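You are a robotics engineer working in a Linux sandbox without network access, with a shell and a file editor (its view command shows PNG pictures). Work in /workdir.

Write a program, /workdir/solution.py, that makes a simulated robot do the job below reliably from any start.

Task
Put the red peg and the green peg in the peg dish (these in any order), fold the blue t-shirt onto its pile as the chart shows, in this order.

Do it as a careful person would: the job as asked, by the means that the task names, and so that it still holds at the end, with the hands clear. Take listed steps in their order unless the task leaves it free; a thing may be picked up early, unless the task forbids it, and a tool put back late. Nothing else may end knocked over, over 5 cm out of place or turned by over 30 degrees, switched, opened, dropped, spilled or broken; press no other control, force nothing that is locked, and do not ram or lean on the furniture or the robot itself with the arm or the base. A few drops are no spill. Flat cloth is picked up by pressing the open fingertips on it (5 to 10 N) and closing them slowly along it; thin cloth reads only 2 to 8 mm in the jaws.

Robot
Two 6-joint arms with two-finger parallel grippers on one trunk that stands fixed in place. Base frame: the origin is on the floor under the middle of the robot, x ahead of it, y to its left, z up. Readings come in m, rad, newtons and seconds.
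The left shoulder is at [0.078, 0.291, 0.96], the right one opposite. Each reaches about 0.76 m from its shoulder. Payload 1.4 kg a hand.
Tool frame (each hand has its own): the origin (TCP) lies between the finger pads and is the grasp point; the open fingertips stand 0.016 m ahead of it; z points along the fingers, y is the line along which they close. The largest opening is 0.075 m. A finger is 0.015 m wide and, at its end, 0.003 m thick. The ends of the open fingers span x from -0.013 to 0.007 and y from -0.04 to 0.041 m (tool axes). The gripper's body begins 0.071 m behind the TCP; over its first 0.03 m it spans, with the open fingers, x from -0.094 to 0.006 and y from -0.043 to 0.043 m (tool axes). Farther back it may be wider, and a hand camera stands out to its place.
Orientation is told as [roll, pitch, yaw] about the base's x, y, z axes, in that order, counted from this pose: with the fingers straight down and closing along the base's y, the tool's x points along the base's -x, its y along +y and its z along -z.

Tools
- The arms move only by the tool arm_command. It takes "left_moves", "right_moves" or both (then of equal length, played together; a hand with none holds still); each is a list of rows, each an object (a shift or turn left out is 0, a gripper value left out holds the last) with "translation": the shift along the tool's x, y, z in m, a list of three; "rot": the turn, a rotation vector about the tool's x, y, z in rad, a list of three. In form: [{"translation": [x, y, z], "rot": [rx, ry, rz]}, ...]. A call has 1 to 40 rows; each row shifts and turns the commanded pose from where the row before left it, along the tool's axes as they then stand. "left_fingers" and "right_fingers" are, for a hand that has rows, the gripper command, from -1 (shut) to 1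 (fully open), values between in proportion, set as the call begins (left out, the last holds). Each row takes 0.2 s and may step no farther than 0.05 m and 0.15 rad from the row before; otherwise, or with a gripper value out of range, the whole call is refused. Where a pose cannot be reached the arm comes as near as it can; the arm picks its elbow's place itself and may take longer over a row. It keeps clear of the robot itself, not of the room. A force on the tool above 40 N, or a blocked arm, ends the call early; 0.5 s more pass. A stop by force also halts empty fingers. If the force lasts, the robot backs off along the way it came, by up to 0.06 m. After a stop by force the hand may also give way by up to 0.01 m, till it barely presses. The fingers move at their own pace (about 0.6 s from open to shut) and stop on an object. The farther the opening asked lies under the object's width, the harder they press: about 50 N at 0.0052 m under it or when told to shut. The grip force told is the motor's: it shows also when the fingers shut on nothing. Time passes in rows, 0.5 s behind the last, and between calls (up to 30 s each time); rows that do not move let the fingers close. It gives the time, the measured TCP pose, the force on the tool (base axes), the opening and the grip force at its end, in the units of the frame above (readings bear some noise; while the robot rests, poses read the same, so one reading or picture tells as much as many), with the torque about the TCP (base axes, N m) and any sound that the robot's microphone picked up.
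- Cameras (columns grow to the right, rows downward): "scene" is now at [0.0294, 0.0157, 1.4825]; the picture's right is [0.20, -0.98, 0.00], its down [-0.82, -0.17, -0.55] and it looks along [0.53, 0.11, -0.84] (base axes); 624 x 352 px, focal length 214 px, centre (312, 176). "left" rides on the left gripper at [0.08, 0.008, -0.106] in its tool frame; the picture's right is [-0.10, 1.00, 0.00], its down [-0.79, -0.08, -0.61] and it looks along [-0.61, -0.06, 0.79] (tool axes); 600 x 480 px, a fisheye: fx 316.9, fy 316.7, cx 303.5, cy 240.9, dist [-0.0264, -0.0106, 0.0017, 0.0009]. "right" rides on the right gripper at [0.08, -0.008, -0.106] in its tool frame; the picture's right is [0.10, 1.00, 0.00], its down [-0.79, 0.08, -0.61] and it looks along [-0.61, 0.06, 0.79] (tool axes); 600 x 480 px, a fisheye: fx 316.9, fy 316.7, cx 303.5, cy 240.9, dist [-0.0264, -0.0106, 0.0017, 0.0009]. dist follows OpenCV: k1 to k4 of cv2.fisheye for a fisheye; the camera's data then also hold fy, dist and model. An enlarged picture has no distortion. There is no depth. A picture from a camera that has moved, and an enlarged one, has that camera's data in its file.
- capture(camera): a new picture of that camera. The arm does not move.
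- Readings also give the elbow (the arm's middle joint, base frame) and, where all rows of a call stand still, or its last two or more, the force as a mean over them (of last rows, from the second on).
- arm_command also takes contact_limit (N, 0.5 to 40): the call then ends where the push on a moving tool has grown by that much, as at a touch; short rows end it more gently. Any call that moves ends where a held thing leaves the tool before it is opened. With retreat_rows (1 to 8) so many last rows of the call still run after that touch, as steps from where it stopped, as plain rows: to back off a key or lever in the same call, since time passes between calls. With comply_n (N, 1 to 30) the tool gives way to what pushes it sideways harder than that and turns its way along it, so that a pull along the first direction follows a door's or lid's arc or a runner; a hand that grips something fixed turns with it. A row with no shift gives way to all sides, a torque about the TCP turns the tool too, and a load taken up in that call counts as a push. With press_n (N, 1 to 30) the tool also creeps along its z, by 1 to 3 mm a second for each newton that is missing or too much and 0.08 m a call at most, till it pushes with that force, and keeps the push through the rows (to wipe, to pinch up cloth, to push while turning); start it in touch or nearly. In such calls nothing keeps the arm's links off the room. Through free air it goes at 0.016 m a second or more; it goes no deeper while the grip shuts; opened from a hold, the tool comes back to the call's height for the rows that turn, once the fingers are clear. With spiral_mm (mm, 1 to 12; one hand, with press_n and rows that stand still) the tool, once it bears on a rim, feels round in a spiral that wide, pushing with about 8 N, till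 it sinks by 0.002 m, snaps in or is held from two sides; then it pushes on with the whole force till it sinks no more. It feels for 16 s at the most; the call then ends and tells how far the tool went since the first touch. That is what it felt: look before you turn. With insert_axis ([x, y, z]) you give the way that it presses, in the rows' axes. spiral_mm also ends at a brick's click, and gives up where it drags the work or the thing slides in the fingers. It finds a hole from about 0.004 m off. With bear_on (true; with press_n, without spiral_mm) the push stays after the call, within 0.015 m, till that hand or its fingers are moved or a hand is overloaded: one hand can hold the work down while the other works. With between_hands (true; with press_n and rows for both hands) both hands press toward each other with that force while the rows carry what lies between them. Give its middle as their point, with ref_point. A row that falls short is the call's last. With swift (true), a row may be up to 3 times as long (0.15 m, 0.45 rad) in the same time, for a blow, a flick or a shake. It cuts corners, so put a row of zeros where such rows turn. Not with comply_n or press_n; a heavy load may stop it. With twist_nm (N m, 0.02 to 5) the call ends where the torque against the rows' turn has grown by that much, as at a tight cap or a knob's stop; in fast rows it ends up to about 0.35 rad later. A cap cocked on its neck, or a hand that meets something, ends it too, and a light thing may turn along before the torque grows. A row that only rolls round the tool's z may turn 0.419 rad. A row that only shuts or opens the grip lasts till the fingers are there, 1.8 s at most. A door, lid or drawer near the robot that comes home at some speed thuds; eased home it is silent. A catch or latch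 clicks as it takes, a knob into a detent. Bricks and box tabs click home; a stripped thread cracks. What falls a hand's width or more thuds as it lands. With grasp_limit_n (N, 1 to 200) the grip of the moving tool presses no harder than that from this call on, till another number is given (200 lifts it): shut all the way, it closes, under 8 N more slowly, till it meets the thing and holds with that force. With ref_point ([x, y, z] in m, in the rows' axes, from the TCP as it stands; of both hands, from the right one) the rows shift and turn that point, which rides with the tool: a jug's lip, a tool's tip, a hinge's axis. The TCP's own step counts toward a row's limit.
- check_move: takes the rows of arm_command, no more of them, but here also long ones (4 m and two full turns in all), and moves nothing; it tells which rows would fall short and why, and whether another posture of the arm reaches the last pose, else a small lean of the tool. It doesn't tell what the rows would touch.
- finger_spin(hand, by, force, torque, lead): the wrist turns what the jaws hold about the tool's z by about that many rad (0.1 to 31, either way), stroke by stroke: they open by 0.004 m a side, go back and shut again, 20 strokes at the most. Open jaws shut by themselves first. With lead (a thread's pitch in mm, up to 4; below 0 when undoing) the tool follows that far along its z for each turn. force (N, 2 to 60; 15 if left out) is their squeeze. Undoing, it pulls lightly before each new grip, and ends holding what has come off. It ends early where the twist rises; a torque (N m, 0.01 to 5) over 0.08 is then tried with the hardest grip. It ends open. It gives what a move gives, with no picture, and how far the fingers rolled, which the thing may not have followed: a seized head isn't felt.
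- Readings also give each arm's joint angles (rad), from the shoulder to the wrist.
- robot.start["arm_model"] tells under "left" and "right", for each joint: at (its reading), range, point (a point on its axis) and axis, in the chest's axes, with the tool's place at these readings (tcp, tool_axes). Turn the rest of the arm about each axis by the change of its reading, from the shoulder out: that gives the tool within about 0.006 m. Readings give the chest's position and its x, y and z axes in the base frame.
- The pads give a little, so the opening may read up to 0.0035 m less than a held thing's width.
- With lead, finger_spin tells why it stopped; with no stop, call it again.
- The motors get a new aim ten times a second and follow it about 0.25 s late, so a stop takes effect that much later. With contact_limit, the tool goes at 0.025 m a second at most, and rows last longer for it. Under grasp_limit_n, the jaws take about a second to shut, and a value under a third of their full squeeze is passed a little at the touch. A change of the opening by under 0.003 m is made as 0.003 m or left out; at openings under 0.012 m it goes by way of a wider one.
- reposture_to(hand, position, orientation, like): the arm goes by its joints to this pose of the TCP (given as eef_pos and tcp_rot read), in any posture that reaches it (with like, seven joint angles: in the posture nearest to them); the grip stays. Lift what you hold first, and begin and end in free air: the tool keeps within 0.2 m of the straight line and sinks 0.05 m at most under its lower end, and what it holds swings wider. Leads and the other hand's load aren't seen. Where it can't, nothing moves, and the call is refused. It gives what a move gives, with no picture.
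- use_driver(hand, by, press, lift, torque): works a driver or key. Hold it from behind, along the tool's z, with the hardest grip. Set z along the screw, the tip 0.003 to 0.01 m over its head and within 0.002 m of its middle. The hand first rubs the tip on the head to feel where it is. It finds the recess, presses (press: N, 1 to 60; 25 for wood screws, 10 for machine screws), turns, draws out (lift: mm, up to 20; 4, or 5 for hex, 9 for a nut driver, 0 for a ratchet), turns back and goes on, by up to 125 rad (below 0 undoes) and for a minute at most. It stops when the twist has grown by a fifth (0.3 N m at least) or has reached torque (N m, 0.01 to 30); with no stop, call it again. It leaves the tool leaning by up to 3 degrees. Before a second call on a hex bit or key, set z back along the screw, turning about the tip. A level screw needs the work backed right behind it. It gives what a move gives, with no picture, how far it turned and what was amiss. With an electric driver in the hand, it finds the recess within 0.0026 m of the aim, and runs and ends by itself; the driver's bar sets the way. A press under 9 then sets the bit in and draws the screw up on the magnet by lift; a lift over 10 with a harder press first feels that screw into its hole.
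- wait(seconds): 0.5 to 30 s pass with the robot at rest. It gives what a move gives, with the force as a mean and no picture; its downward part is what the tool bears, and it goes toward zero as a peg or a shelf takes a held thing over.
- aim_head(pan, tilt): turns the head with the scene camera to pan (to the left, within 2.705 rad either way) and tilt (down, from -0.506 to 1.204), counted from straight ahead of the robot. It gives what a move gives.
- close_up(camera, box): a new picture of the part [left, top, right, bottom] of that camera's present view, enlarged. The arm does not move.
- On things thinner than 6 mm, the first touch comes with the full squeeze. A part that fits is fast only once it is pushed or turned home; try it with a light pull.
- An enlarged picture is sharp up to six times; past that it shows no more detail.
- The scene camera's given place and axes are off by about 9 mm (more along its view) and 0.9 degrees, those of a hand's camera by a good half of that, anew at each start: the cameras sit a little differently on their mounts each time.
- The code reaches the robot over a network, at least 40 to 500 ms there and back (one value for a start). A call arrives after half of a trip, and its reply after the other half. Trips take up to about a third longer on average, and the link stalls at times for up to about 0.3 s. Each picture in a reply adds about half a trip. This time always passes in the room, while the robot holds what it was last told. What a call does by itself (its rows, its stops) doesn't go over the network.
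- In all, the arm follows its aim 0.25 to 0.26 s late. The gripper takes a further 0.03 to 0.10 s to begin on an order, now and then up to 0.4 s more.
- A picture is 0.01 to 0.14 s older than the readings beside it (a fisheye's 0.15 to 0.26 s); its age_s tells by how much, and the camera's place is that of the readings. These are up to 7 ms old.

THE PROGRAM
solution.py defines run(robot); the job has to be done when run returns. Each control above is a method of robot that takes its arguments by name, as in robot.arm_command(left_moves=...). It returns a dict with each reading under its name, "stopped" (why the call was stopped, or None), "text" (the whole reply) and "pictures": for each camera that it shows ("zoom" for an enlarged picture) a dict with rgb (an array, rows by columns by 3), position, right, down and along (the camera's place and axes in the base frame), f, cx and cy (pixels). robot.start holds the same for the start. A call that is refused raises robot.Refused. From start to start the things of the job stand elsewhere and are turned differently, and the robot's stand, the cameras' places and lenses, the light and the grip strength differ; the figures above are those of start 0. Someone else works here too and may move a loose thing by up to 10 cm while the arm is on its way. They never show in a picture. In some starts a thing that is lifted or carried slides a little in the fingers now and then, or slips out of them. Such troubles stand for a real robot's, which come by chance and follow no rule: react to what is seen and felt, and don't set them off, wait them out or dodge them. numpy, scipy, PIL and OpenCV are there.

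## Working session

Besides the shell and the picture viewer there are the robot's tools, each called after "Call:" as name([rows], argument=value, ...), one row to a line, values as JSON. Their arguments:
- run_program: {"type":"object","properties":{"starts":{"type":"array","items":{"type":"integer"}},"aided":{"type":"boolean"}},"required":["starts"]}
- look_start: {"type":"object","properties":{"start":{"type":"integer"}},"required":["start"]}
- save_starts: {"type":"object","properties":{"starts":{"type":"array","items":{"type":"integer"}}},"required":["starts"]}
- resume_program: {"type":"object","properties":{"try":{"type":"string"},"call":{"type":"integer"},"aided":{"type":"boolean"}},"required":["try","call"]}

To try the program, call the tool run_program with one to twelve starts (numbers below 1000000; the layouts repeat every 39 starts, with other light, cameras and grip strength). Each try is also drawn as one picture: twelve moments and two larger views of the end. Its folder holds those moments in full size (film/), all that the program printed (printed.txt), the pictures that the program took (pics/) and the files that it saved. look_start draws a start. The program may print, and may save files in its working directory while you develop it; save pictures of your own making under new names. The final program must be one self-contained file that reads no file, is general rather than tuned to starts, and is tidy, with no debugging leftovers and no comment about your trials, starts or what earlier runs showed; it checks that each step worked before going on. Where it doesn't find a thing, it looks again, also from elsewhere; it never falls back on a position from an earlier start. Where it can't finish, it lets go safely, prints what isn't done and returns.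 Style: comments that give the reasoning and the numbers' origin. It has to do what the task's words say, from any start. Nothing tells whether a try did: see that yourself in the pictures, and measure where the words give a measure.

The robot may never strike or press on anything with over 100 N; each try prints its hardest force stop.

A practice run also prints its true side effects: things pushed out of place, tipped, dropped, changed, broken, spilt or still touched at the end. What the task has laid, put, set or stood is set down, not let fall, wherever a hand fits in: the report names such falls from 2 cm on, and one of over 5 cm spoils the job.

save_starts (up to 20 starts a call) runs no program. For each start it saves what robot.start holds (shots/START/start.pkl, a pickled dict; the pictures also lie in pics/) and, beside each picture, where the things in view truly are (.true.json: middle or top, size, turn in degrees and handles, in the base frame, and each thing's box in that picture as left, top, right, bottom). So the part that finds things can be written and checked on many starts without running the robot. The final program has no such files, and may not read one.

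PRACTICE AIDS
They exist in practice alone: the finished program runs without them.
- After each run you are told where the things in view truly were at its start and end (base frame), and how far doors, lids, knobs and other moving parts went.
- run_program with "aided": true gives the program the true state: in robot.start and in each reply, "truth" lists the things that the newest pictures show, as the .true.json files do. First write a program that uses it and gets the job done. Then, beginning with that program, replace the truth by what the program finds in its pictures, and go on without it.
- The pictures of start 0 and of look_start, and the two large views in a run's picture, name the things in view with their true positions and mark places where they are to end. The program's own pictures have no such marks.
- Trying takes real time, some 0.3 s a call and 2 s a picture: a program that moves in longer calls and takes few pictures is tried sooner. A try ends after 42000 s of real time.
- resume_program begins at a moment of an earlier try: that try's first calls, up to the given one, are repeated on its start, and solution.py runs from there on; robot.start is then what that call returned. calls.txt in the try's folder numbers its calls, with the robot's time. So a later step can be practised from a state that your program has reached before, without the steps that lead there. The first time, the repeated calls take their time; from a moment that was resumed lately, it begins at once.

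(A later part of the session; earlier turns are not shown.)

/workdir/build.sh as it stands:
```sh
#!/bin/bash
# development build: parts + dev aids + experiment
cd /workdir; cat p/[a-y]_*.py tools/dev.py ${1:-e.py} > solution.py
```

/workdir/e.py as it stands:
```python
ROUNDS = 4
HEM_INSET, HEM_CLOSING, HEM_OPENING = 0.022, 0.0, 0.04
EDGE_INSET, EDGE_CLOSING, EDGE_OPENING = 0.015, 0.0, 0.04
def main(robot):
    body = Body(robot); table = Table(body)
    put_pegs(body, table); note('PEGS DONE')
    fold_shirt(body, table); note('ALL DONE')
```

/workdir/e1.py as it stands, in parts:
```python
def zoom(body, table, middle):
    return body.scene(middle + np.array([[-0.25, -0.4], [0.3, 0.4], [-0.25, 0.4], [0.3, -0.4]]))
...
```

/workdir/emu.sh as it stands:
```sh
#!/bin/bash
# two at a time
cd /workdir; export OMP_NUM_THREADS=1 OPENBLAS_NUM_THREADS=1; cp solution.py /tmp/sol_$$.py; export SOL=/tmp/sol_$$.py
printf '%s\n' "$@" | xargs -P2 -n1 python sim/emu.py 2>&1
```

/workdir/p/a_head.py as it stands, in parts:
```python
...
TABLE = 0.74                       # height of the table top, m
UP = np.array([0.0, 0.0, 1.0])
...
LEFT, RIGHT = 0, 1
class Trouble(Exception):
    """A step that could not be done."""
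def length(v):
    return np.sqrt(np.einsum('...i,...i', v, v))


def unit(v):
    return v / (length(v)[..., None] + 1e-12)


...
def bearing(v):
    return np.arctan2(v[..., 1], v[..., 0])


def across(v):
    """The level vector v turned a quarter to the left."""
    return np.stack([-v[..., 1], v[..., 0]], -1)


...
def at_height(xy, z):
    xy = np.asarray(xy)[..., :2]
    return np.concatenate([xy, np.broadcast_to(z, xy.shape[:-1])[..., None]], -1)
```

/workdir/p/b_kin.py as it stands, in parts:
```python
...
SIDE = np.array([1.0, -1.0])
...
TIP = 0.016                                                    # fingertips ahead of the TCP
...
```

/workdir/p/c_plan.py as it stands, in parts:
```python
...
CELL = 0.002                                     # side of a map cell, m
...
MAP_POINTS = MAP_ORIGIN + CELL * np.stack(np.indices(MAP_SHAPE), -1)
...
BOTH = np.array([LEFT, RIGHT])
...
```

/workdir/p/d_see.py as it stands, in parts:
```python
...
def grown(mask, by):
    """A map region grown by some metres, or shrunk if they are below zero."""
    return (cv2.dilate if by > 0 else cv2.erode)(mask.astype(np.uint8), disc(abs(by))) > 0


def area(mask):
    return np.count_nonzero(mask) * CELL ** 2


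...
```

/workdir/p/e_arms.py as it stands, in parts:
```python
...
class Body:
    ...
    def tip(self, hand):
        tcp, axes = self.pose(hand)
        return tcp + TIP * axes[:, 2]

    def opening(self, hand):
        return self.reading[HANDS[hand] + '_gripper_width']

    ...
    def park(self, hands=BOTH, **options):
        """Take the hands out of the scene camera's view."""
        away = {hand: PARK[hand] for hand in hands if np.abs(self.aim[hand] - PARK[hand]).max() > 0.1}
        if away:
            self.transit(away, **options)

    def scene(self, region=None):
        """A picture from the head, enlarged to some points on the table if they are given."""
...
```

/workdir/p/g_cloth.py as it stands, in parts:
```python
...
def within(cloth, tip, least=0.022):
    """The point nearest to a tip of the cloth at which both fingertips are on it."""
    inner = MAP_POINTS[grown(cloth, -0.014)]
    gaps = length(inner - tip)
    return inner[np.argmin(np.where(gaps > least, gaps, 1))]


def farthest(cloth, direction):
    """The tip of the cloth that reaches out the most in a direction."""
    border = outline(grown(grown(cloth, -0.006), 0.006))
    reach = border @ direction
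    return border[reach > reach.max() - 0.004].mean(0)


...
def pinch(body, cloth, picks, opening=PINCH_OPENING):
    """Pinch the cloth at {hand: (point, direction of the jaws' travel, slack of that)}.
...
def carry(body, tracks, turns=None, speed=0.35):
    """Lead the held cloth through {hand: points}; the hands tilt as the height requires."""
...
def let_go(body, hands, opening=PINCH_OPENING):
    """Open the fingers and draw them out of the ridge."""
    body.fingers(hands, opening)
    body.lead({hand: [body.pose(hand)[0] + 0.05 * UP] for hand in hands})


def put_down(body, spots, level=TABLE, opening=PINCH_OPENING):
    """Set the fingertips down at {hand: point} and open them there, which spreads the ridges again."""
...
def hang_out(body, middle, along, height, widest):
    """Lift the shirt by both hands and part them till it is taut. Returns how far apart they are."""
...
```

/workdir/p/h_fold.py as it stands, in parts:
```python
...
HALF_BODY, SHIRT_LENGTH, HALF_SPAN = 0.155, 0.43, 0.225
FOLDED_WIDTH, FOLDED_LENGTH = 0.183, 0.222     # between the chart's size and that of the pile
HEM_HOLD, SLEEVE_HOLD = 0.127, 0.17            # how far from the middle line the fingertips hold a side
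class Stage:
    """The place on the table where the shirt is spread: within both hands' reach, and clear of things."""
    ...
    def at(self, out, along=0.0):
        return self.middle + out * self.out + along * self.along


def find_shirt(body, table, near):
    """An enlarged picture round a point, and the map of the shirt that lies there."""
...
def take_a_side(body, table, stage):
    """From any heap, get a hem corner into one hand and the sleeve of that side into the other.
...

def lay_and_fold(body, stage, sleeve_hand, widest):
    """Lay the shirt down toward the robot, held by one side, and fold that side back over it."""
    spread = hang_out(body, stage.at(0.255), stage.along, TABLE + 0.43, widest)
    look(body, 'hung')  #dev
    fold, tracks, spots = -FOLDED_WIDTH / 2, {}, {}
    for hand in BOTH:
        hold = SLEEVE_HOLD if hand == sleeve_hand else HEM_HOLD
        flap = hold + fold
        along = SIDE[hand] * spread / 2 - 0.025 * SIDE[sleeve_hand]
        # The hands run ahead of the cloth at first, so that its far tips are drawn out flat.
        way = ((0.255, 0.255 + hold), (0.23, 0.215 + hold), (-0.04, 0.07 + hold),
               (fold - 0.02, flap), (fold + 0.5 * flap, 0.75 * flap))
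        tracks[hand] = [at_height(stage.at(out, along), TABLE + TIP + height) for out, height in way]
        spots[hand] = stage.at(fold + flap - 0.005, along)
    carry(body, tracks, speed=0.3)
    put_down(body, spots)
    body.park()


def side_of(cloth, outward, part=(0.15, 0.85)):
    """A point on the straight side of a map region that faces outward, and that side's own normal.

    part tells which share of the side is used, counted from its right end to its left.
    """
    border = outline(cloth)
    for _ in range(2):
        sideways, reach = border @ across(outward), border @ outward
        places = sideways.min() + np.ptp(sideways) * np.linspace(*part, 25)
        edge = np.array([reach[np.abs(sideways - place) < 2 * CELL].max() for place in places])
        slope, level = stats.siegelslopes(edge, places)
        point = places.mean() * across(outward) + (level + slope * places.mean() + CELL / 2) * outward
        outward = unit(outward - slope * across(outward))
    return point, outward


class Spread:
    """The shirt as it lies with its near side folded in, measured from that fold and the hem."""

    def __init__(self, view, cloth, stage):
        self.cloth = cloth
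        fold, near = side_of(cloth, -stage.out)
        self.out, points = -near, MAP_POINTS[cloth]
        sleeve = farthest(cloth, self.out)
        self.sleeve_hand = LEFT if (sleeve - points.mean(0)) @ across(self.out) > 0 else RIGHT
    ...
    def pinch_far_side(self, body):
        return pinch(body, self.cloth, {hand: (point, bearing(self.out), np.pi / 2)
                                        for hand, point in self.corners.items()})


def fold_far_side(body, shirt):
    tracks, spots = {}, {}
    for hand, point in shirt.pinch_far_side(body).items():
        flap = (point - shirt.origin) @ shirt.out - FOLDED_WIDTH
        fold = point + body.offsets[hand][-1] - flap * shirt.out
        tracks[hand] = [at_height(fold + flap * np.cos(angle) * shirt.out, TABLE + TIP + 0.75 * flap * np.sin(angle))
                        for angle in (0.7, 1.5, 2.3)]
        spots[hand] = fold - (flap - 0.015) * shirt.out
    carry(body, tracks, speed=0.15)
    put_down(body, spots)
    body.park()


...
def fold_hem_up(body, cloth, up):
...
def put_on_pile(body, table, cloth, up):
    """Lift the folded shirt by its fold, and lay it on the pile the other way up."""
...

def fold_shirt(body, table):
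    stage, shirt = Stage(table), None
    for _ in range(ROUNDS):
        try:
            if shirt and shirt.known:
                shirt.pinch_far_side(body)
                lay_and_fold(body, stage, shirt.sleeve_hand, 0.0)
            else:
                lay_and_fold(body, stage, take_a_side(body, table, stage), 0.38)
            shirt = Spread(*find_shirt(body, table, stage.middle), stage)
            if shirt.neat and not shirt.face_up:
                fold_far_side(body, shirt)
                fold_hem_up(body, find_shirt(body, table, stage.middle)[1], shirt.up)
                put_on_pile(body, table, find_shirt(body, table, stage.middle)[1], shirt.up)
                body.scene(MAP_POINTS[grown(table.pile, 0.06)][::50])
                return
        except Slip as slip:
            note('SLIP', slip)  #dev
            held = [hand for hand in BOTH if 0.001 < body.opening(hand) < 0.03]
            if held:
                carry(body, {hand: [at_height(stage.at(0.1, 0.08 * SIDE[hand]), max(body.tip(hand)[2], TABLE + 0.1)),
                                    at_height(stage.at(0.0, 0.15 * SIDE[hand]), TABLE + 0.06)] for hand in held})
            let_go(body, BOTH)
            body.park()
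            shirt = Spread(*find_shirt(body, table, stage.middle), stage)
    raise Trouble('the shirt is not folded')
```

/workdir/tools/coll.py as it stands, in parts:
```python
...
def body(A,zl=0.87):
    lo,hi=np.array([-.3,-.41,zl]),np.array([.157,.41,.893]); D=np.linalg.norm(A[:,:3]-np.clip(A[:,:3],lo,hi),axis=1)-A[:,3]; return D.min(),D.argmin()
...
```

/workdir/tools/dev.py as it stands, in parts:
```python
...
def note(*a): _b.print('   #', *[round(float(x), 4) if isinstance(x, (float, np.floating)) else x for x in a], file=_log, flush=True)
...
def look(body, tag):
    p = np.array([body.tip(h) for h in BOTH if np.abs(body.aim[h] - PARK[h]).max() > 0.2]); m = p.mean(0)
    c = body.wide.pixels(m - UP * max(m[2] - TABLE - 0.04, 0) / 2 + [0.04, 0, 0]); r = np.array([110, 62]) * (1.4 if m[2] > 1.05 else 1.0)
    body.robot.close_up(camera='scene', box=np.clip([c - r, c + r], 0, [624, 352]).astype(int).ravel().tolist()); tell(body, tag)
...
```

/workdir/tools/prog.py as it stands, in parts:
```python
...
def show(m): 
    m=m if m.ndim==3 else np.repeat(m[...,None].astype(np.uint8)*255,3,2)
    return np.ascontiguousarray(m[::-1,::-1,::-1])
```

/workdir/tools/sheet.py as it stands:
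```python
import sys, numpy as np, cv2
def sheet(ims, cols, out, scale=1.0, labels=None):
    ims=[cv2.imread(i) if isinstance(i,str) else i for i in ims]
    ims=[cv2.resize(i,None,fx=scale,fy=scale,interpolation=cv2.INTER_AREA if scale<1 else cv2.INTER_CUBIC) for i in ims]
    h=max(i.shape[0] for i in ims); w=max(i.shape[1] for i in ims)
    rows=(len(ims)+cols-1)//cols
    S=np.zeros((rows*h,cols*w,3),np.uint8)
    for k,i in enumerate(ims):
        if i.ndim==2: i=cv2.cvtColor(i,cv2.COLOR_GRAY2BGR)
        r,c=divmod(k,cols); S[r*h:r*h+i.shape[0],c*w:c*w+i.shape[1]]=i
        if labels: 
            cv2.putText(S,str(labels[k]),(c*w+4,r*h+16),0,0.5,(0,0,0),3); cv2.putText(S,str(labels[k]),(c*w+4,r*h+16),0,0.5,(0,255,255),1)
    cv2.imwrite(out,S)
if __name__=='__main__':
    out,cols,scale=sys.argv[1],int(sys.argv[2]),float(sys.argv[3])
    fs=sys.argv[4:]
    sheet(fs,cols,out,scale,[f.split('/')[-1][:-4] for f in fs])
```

```bash
cd /workdir && python - <<'E'
s=open('p/h_fold.py').read()
a=s.index('def lay_and_fold'); b=s.index('def side_of')
s=s[:a]+'''def faces_robot(body):
    """Whether the head sees the print of the shirt that hangs between the hands."""
    view, shares = body.scene(), np.linspace(0, 1, 100)[:, None]
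    line = body.tip(LEFT) + shares * (body.tip(RIGHT) - body.tip(LEFT))
    pixels = view.pixels(line - np.linspace(0.03, 0.27, 70)[:, None, None] * UP)
    columns, rows = np.moveaxis(np.clip(pixels, 0, np.array(view.blue.shape[::-1]) - 1).astype(int), -1, 0)
    printed = ndimage.binary_fill_holes(view.blue) & view.yellow
    note('print share', printed[rows, columns].mean())  #dev
    return printed[rows, columns].mean() > 0.003


def lay_out(body, stage, sleeve_hand, well_held):
    """Lay the shirt down toward the robot, held by one side; the face to the robot goes down.

    If that is the print, and the hands have the side by its very corners, they also fold it
    back over the shirt. Returns whether they did.
    """
    spread = hang_out(body, stage.at(0.255), stage.along, TABLE + 0.43, 0.0 if well_held else 0.38)
    look(body, 'hung')  #dev
    folding = well_held and faces_robot(body)
    fold, tracks, spots = -FOLDED_WIDTH / 2, {}, {}
    for hand in BOTH:
        hold = SLEEVE_HOLD if hand == sleeve_hand else HEM_HOLD
        flap = hold + fold
        along = SIDE[hand] * spread / 2 - 0.025 * SIDE[sleeve_hand]
        # The hands run ahead of the cloth at first, so that its far tips are drawn out flat.
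        way = [(0.255, 0.255 + hold), (0.23, 0.215 + hold), (-0.04, 0.07 + hold), (fold - 0.02, flap)]
        way.append((fold + 0.5 * flap, 0.75 * flap) if folding else (fold, 0.015))
        tracks[hand] = [at_height(stage.at(out, along), TABLE + TIP + height) for out, height in way]
        spots[hand] = stage.at(fold + flap - 0.005, along)
    carry(body, tracks, speed=0.3)
    if folding:
        put_down(body, spots)
    else:
        let_go(body, BOTH)
    body.park()
    return folding


'''+s[b:]
a=s.index('class Spread'); b=s.index('def fold_far_side')
s=s[:a]+'''def far_corners(cloth, out, sleeve_hand):
    """Picks for the far hem corner and the top of the far sleeve, or None if they do not show."""
    up = SIDE[sleeve_hand] * across(out)
    hem = within(cloth, farthest(cloth, unit(out - 0.8 * up)))
    sleeve = within(cloth, farthest(cloth, unit(out + 0.4 * up)) - 0.03 * out + 0.02 * up, 0.012)
    note('corners apart', length(hem - sleeve), 'area', area(cloth))  #dev
    if not (area(cloth) > 0.06 and 0.26 < length(hem - sleeve) < 0.42):
        return None
    return {1 - sleeve_hand: (hem, bearing(out), np.pi / 2), sleeve_hand: (sleeve, bearing(out), np.pi / 2)}


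class Spread:
    """The shirt as it lies with its near side folded in, measured from that fold and the hem."""

    def __init__(self, cloth, stage, sleeve_hand):
        fold, near = side_of(cloth, -stage.out)
        self.cloth, self.out, self.sleeve_hand = cloth, -near, sleeve_hand
        self.up = SIDE[sleeve_hand] * across(self.out)
        hem, down = side_of(cloth, -self.up, (0.25, 0.6) if sleeve_hand == LEFT else (0.4, 0.75))
        self.origin = fold + ((hem - fold) @ self.up) * self.up
        out, up = ((MAP_POINTS[cloth] - self.origin) @ axis for axis in (self.out, self.up))
        widths = [out[np.abs(up - place) < CELL].max(initial=0) for place in (0.03, 0.2)]
        self.neat = (abs(up.max() - SHIRT_LENGTH) < 0.04 and out.max() - widths[1] > 0.03
                     and all(abs(width - HALF_BODY - FOLDED_WIDTH / 2) < 0.035 for width in widths))
        note('spread: area', area(cloth), 'length', up.max(), 'span', out.max(), 'widths', np.array(widths), 'neat', self.neat, 'hem skew', np.degrees(np.arcsin(down @ self.out)))  #dev


'''+s[b:]
s=s.replace("shirt.pinch_far_side(body).items()","pinch(body, shirt.cloth, far_corners(shirt.cloth, shirt.out, shirt.sleeve_hand)).items()")
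a=s.index('def fold_shirt')
s=s[:a]+'''def fold_shirt(body, table):
    stage, sleeve_hand = Stage(table), None
    for _ in range(ROUNDS):
        try:
            picks = None
            if sleeve_hand is not None:
                cloth = find_shirt(body, table, stage.middle)[1]
                picks = far_corners(cloth, stage.out, sleeve_hand)
            if picks:
                pinch(body, cloth, picks)
            else:
                sleeve_hand = take_a_side(body, table, stage)
            if not lay_out(body, stage, sleeve_hand, bool(picks)):
                continue
            shirt = Spread(find_shirt(body, table, stage.middle)[1], stage, sleeve_hand)
            if shirt.neat or GO_ON:
                fold_far_side(body, shirt)
                fold_hem_up(body, find_shirt(body, table, stage.middle)[1], shirt.up)
                put_on_pile(body, table, find_shirt(body, table, stage.middle)[1], shirt.up)
                body.scene(MAP_POINTS[grown(table.pile, 0.06)][::50])
                return
        except Slip as slip:
            note('SLIP', slip)  #dev
            held = [hand for hand in BOTH if 0.001 < body.opening(hand) < 0.03 and body.tip(hand)[2] > TABLE + 0.03]
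            if held:
                carry(body, {hand: [at_height(stage.at(0.1, 0.08 * SIDE[hand]), max(body.tip(hand)[2], TABLE + 0.1)),
                                    at_height(stage.at(0.0, 0.15 * SIDE[hand]), TABLE + 0.06)] for hand in held})
            let_go(body, BOTH)
            body.park()
    raise Trouble('the shirt is not folded')
'''
open('p/h_fold.py','w').write(s)
E
sed -i 's/^ROUNDS = 4/ROUNDS, GO_ON = 4, True/; s/^    put_pegs(body, table); note/    if "EMU" not in globals(): put_pegs(body, table); note/' e.py
cat > rep.sh <<'E'
#!/bin/bash
# rep.sh dir... : sheet of zooms + key notes
cd /workdir; F=""; for d in "$@"; do [ -d $d/pics ] && F="$F $(ls $d/pics/*zoom.png)" || F="$F $(ls $d/*zoom.png)"; echo "== $d"; grep -h "spread:\|SLIP\|# box\|# stage\|DONE\|corners apart\|print share\|# hung" $d/log.txt | grep -v "note(" | sed 's/   # //' | tr '\n' '|' | cut -c1-${W:-1500}; echo; done
python tools/sheet.py view/a.png ${C:-6} ${S:-0.45} $F
E
chmod +x rep.sh; ./build.sh && time TB=500 ./emu.sh 2 5; ./rep.sh /tmp/emu/{2,5}
```

```text
5 t=191 awake 156 calls 159 real 179 [(40.4, 'overstretched')] pegs [203, 490] Traceback (most recent call last):
  File "solution.py", line 1214, in run
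    try: main(Spy(robot))
         ~~~~^^^^^^^^^^^^
  File "solution.py", line 1231, in main
    fold_shirt(body, table); note('ALL DONE')
    ~~~~~~~~~~^^^^^^^^^^^^^
  File "solution.py", line 1187, in fold_shirt
    raise Trouble('the shirt is not folded')
Trouble: the shirt is not folded


2 t=237 awake 199 calls 187 real 274 [(20.5, 'pinch missed'), (22.1, 'arms meet'), (47.0, 'overstretched')] pegs [219, 497] Traceback (most recent call last):
  File "solution.py", line 1214, in run
    try: main(Spy(robot))
         ~~~~^^^^^^^^^^^^
  File "solution.py", line 1231, in main
    fold_shirt(body, table); note('ALL DONE')
    ~~~~~~~~~~^^^^^^^^^^^^^
  File "solution.py", line 1187, in fold_shirt
    raise Trouble('the shirt is not folded')
Trouble: the shirt is not folded


== /tmp/emu/2
stage [0.38 0.  ] -0.0 cost 0.0243|hung 0.31|SLIP the cloth is not in the fingers|hung 0.515|hung 0.2|SLIP the cloth is out of reach|hung 0.21|hung 0.35|hung 0.475|hung 0.2|corners apart 0.23 area 0.04|hung 0.265|hung 0.255|hung 0.345|hung 0.2|

== /tmp/emu/5
stage [0.38 0.03] -0.0 cost 0.0261|hung 0.33|hung 0.515|hung 0.245|corners apart 0.3339 area 0.0801|print share 0.0|corners apart 0.2317 area 0.0855|hung 0.57|hung 0.2|corners apart 0.2891 area 0.0477|hung 0.465|hung 0.2|

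real	4m35.224s
user	7m28.656s
sys	0m1.380s
```

View /workdir/view/a.png

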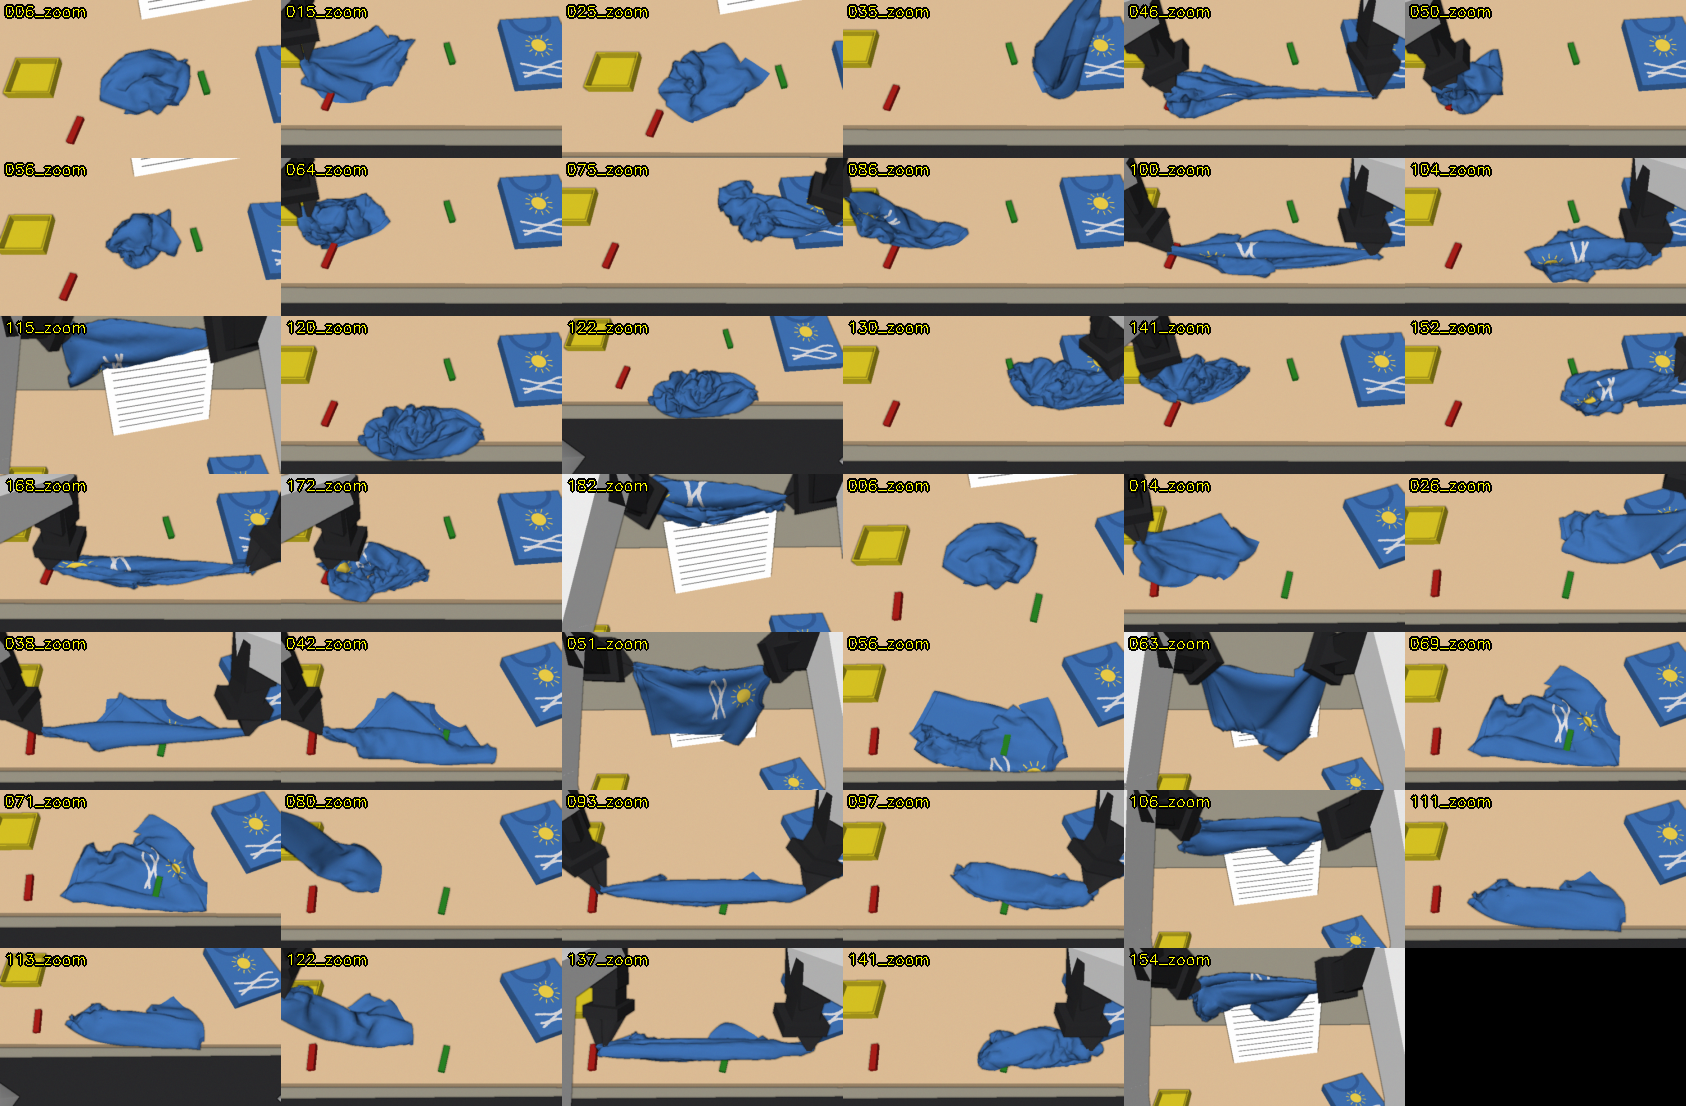

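```bash
cd /workdir && ls && wc -l p/*.py tools/*.py e.py && cat p/a_head.py p/g_cloth.py
```

```text
build.sh
e.py
e1.py
emu.sh
p
pics
rep.sh
runs
shots
sim
solution.py
src
start0
tools
view
   49 p/a_head.py
   82 p/b_kin.py
  162 p/c_plan.py
  156 p/d_see.py
  178 p/e_arms.py
  135 p/f_pegs.py
  138 p/g_cloth.py
  287 p/h_fold.py
   32 tools/coll.py
   37 tools/dev.py
   26 tools/fake.py
    8 tools/load.py
   20 tools/mklay.py
   16 tools/prog.py
   17 tools/sheet.py
   22 tools/stiff.py
    7 e.py
 1372 total
"""Put two pegs in their dish, then fold a crumpled t-shirt onto its pile."""
import contextlib
import itertools

import cv2
import numpy as np
from scipy import ndimage, stats
from scipy.spatial.transform import Rotation

TABLE = 0.74                       # height of the table top, m
UP = np.array([0.0, 0.0, 1.0])
HANDS = ('left', 'right')
LEFT, RIGHT = 0, 1


class Trouble(Exception):
    """A step that could not be done."""


def length(v):
    return np.sqrt(np.einsum('...i,...i', v, v))


def unit(v):
    return v / (length(v)[..., None] + 1e-12)


def heading(angle):
    return np.stack([np.cos(angle), np.sin(angle)], -1)


def bearing(v):
    return np.arctan2(v[..., 1], v[..., 0])


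def across(v):
    """The level vector v turned a quarter to the left."""
    return np.stack([-v[..., 1], v[..., 0]], -1)


def wrap(angle, period=2 * np.pi):
    return (angle + period / 2) % period - period / 2


def at_height(xy, z):
    xy = np.asarray(xy)[..., :2]
    return np.concatenate([xy, np.broadcast_to(z, xy.shape[:-1])[..., None]], -1)


# ---------------------------------------------------------------- handling cloth
PINCH_OPENING, PINCH_FORCE = 0.04, 6.0    # the ridge between the jaws is half the opening high
PINCH_TILT = 0.45                         # fingers that lean more slide over the cloth
LONGEST = 0.52                            # the shirt's diagonal: it hangs no lower than this


class Slip(Trouble):
    """The cloth was not caught, or has left the fingers."""


def within(cloth, tip, least=0.022):
    """The point nearest to a tip of the cloth at which both fingertips are on it."""
    inner = MAP_POINTS[grown(cloth, -0.014)]
    gaps = length(inner - tip)
    return inner[np.argmin(np.where(gaps > least, gaps, 1))]


def farthest(cloth, direction):
    """The tip of the cloth that reaches out the most in a direction."""
    border = outline(grown(grown(cloth, -0.006), 0.006))
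    reach = border @ direction
    return border[reach > reach.max() - 0.004].mean(0)


def seen_shift(view, cloth, point, guess):
    """How far the cloth round a point lies, in a hand's view, from where a map has it."""
    near = CELL * np.stack(np.mgrid[-32:33, -32:33], -1)
    around = point + guess + CELL * np.stack(np.mgrid[-50:51, -50:51], -1)
    shape = sample(cloth.astype(float), point + near)
    weight = np.exp(-(length(near) / 0.045) ** 2)
    blue = sample(cloth_map(view, TABLE + 0.003).astype(float), around)
    known = view.on_level(TABLE, ~view.hidden, points=around)[0]
    misfit = sum(cv2.matchTemplate(a.astype(np.float32), b.astype(np.float32), cv2.TM_CCORR)
                 for a, b in ((known * blue, weight * (1 - shape)), (known * (1 - blue), weight * shape)))
    shifts = CELL * np.stack(np.mgrid[-18:19, -18:19], -1)
    misfit = misfit / weight.sum() + 20 * length(shifts) ** 2       # along a straight edge, stay
    note('shift', guess + shifts.reshape(-1, 2)[np.argmin(misfit)], 'misfit', misfit.min())  #dev
    return guess + shifts.reshape(-1, 2)[np.argmin(misfit)]


def pinch(body, cloth, picks, opening=PINCH_OPENING):
    """Pinch the cloth at {hand: (point, direction of the jaws' travel, slack of that)}.

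    Returns the points of the map that the hands have truly come to.
    """
    guess = [np.median(offsets, 0) for offsets in body.offsets]
    options = {hand: grips(body.room, hand, at_height(point + guess[hand], TABLE), closing, slack, PINCH_TILT)
               for hand, (point, closing, slack) in picks.items()}
    for hand in set(BOTH) - set(picks):
        options[hand] = (np.zeros(1), body.joints()[hand][None])
    poses = best_pair(options[LEFT], options[RIGHT])[1]
    if poses is None:
        raise Slip('the cloth is out of reach')
    body.transit({hand: shifted(hand, poses[hand], 0.06 * UP) for hand in picks}, opening=opening)
    targets = {}
    for hand, (point, _, _) in picks.items():
        body.offsets[hand].append(seen_shift(body.hand_view(hand), cloth, point, guess[hand]))
        tcp, body.pinched[hand], _ = forward(hand, poses[hand])
        targets[hand] = tcp + at_height(body.offsets[hand][-1] - guess[hand], 0.0)
        note('pinch', hand, point, 'closing', np.degrees(bearing(body.pinched[hand][:, 1])), 'tilt', np.arccos(-body.pinched[hand][2, 2]))  #dev
    body.press(targets, PINCH_FORCE)
    body.fingers(picks, 0.0)
    check_hold(body, picks)
    return {hand: body.tip(hand)[:2] - body.offsets[hand][-1] for hand in picks}


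def check_hold(body, hands):
    """Shut jaws read nothing, and one fold of the shirt 0.002 m."""
    if min(body.opening(hand) for hand in hands) < 0.001:
        raise Slip('the cloth is not in the fingers')


def carry(body, tracks, turns=None, speed=0.35):
    """Lead the held cloth through {hand: points}; the hands tilt as the height requires."""
    steps = len(next(iter(tracks.values())))
    fine = np.linspace(0, steps, 4 * steps + 1)[1:]
    for hand, track in tracks.items():
        knots = np.vstack([body.pose(hand)[0], track])
        tracks[hand] = np.stack([np.interp(fine, np.arange(steps + 1), a) for a in knots.T], -1)
    body.lead(tracks, 0.012, turns or {hand: body.pinched[hand] for hand in tracks}, speed=speed)
    check_hold(body, tracks)


def let_go(body, hands, opening=PINCH_OPENING):
    """Open the fingers and draw them out of the ridge."""
    body.fingers(hands, opening)
    body.lead({hand: [body.pose(hand)[0] + 0.05 * UP] for hand in hands})


def put_down(body, spots, level=TABLE, opening=PINCH_OPENING):
    """Set the fingertips down at {hand: point} and open them there, which spreads the ridges again."""
    targets = {}
    for hand, spot in spots.items():
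        axes = body.pose(hand)[1]
        targets[hand] = at_height(spot, level + 0.004 + 0.007 * abs(axes[2, 0])) - TIP * axes[:, 2]
    body.press(targets, 3.0)
    look(body, 'down')  #dev
    let_go(body, spots, opening)


def turned(axes, angle):
    return Rotation.from_rotvec(angle * UP).as_matrix() @ axes


def hanging_length(body, table, top):
    """How far the cloth hangs down from a point, as the head sees it."""
    view = body.scene()
    drops = np.arange(0.2, top[2] - TABLE + 0.03, 0.005)
    pixels = view.pixels(top - drops[:, None, None] * UP + np.outer(np.linspace(-0.08, 0.08, 33), view.axes[0]))
    columns, rows = np.moveaxis(np.clip(pixels, 0, np.array(view.blue.shape[::-1]) - 1).astype(int), -1, 0)
    behind = sample(grown(table.pile, 0.02).astype(float), view.cast(pixels, TABLE)) > 0
    hung = drops[np.any(view.blue[rows, columns] & ~behind, 1)].max(initial=0.2)
    note('hung', hung)  #dev
    return hung


def holding(middle, along, spread, height):
    """Places of the two hands, some way apart along a level line that runs to the left."""
    return {hand: at_height(middle + SIDE[hand] * spread / 2 * along, height) for hand in BOTH}


def hang_out(body, middle, along, height, widest):
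    """Lift the shirt by both hands and part them till it is taut. Returns how far apart they are."""
    starts = np.array([body.pose(hand)[0] for hand in BOTH])
    spread = length(starts[LEFT] - starts[RIGHT])
    turn = wrap(bearing(along) - bearing(starts[LEFT] - starts[RIGHT]))
    body.pinched = [turned(axes, turn) for axes in body.pinched]
    goals, lifted = holding(middle, along, spread, height), max(starts[:, 2].max(), TABLE + 0.18)
    carry(body, {hand: [at_height(starts[hand], lifted), goals[hand]] for hand in BOTH}, speed=0.4)
    # Taut cloth holds the soft arms back by nearly half of a step.
    while (spread := length(body.pose(LEFT)[0] - body.pose(RIGHT)[0])) < widest - 0.01:
        step = min(0.04, widest - spread)
        carry(body, {hand: [goal] for hand, goal in holding(middle, along, spread + step, height).items()})
        gain = length(body.pose(LEFT)[0] - body.pose(RIGHT)[0]) - spread
        note('spread', spread, 'gain', gain, 'of', step)  #dev
        if gain < step - 0.013:
            return spread + gain - 0.015
    return spread
```

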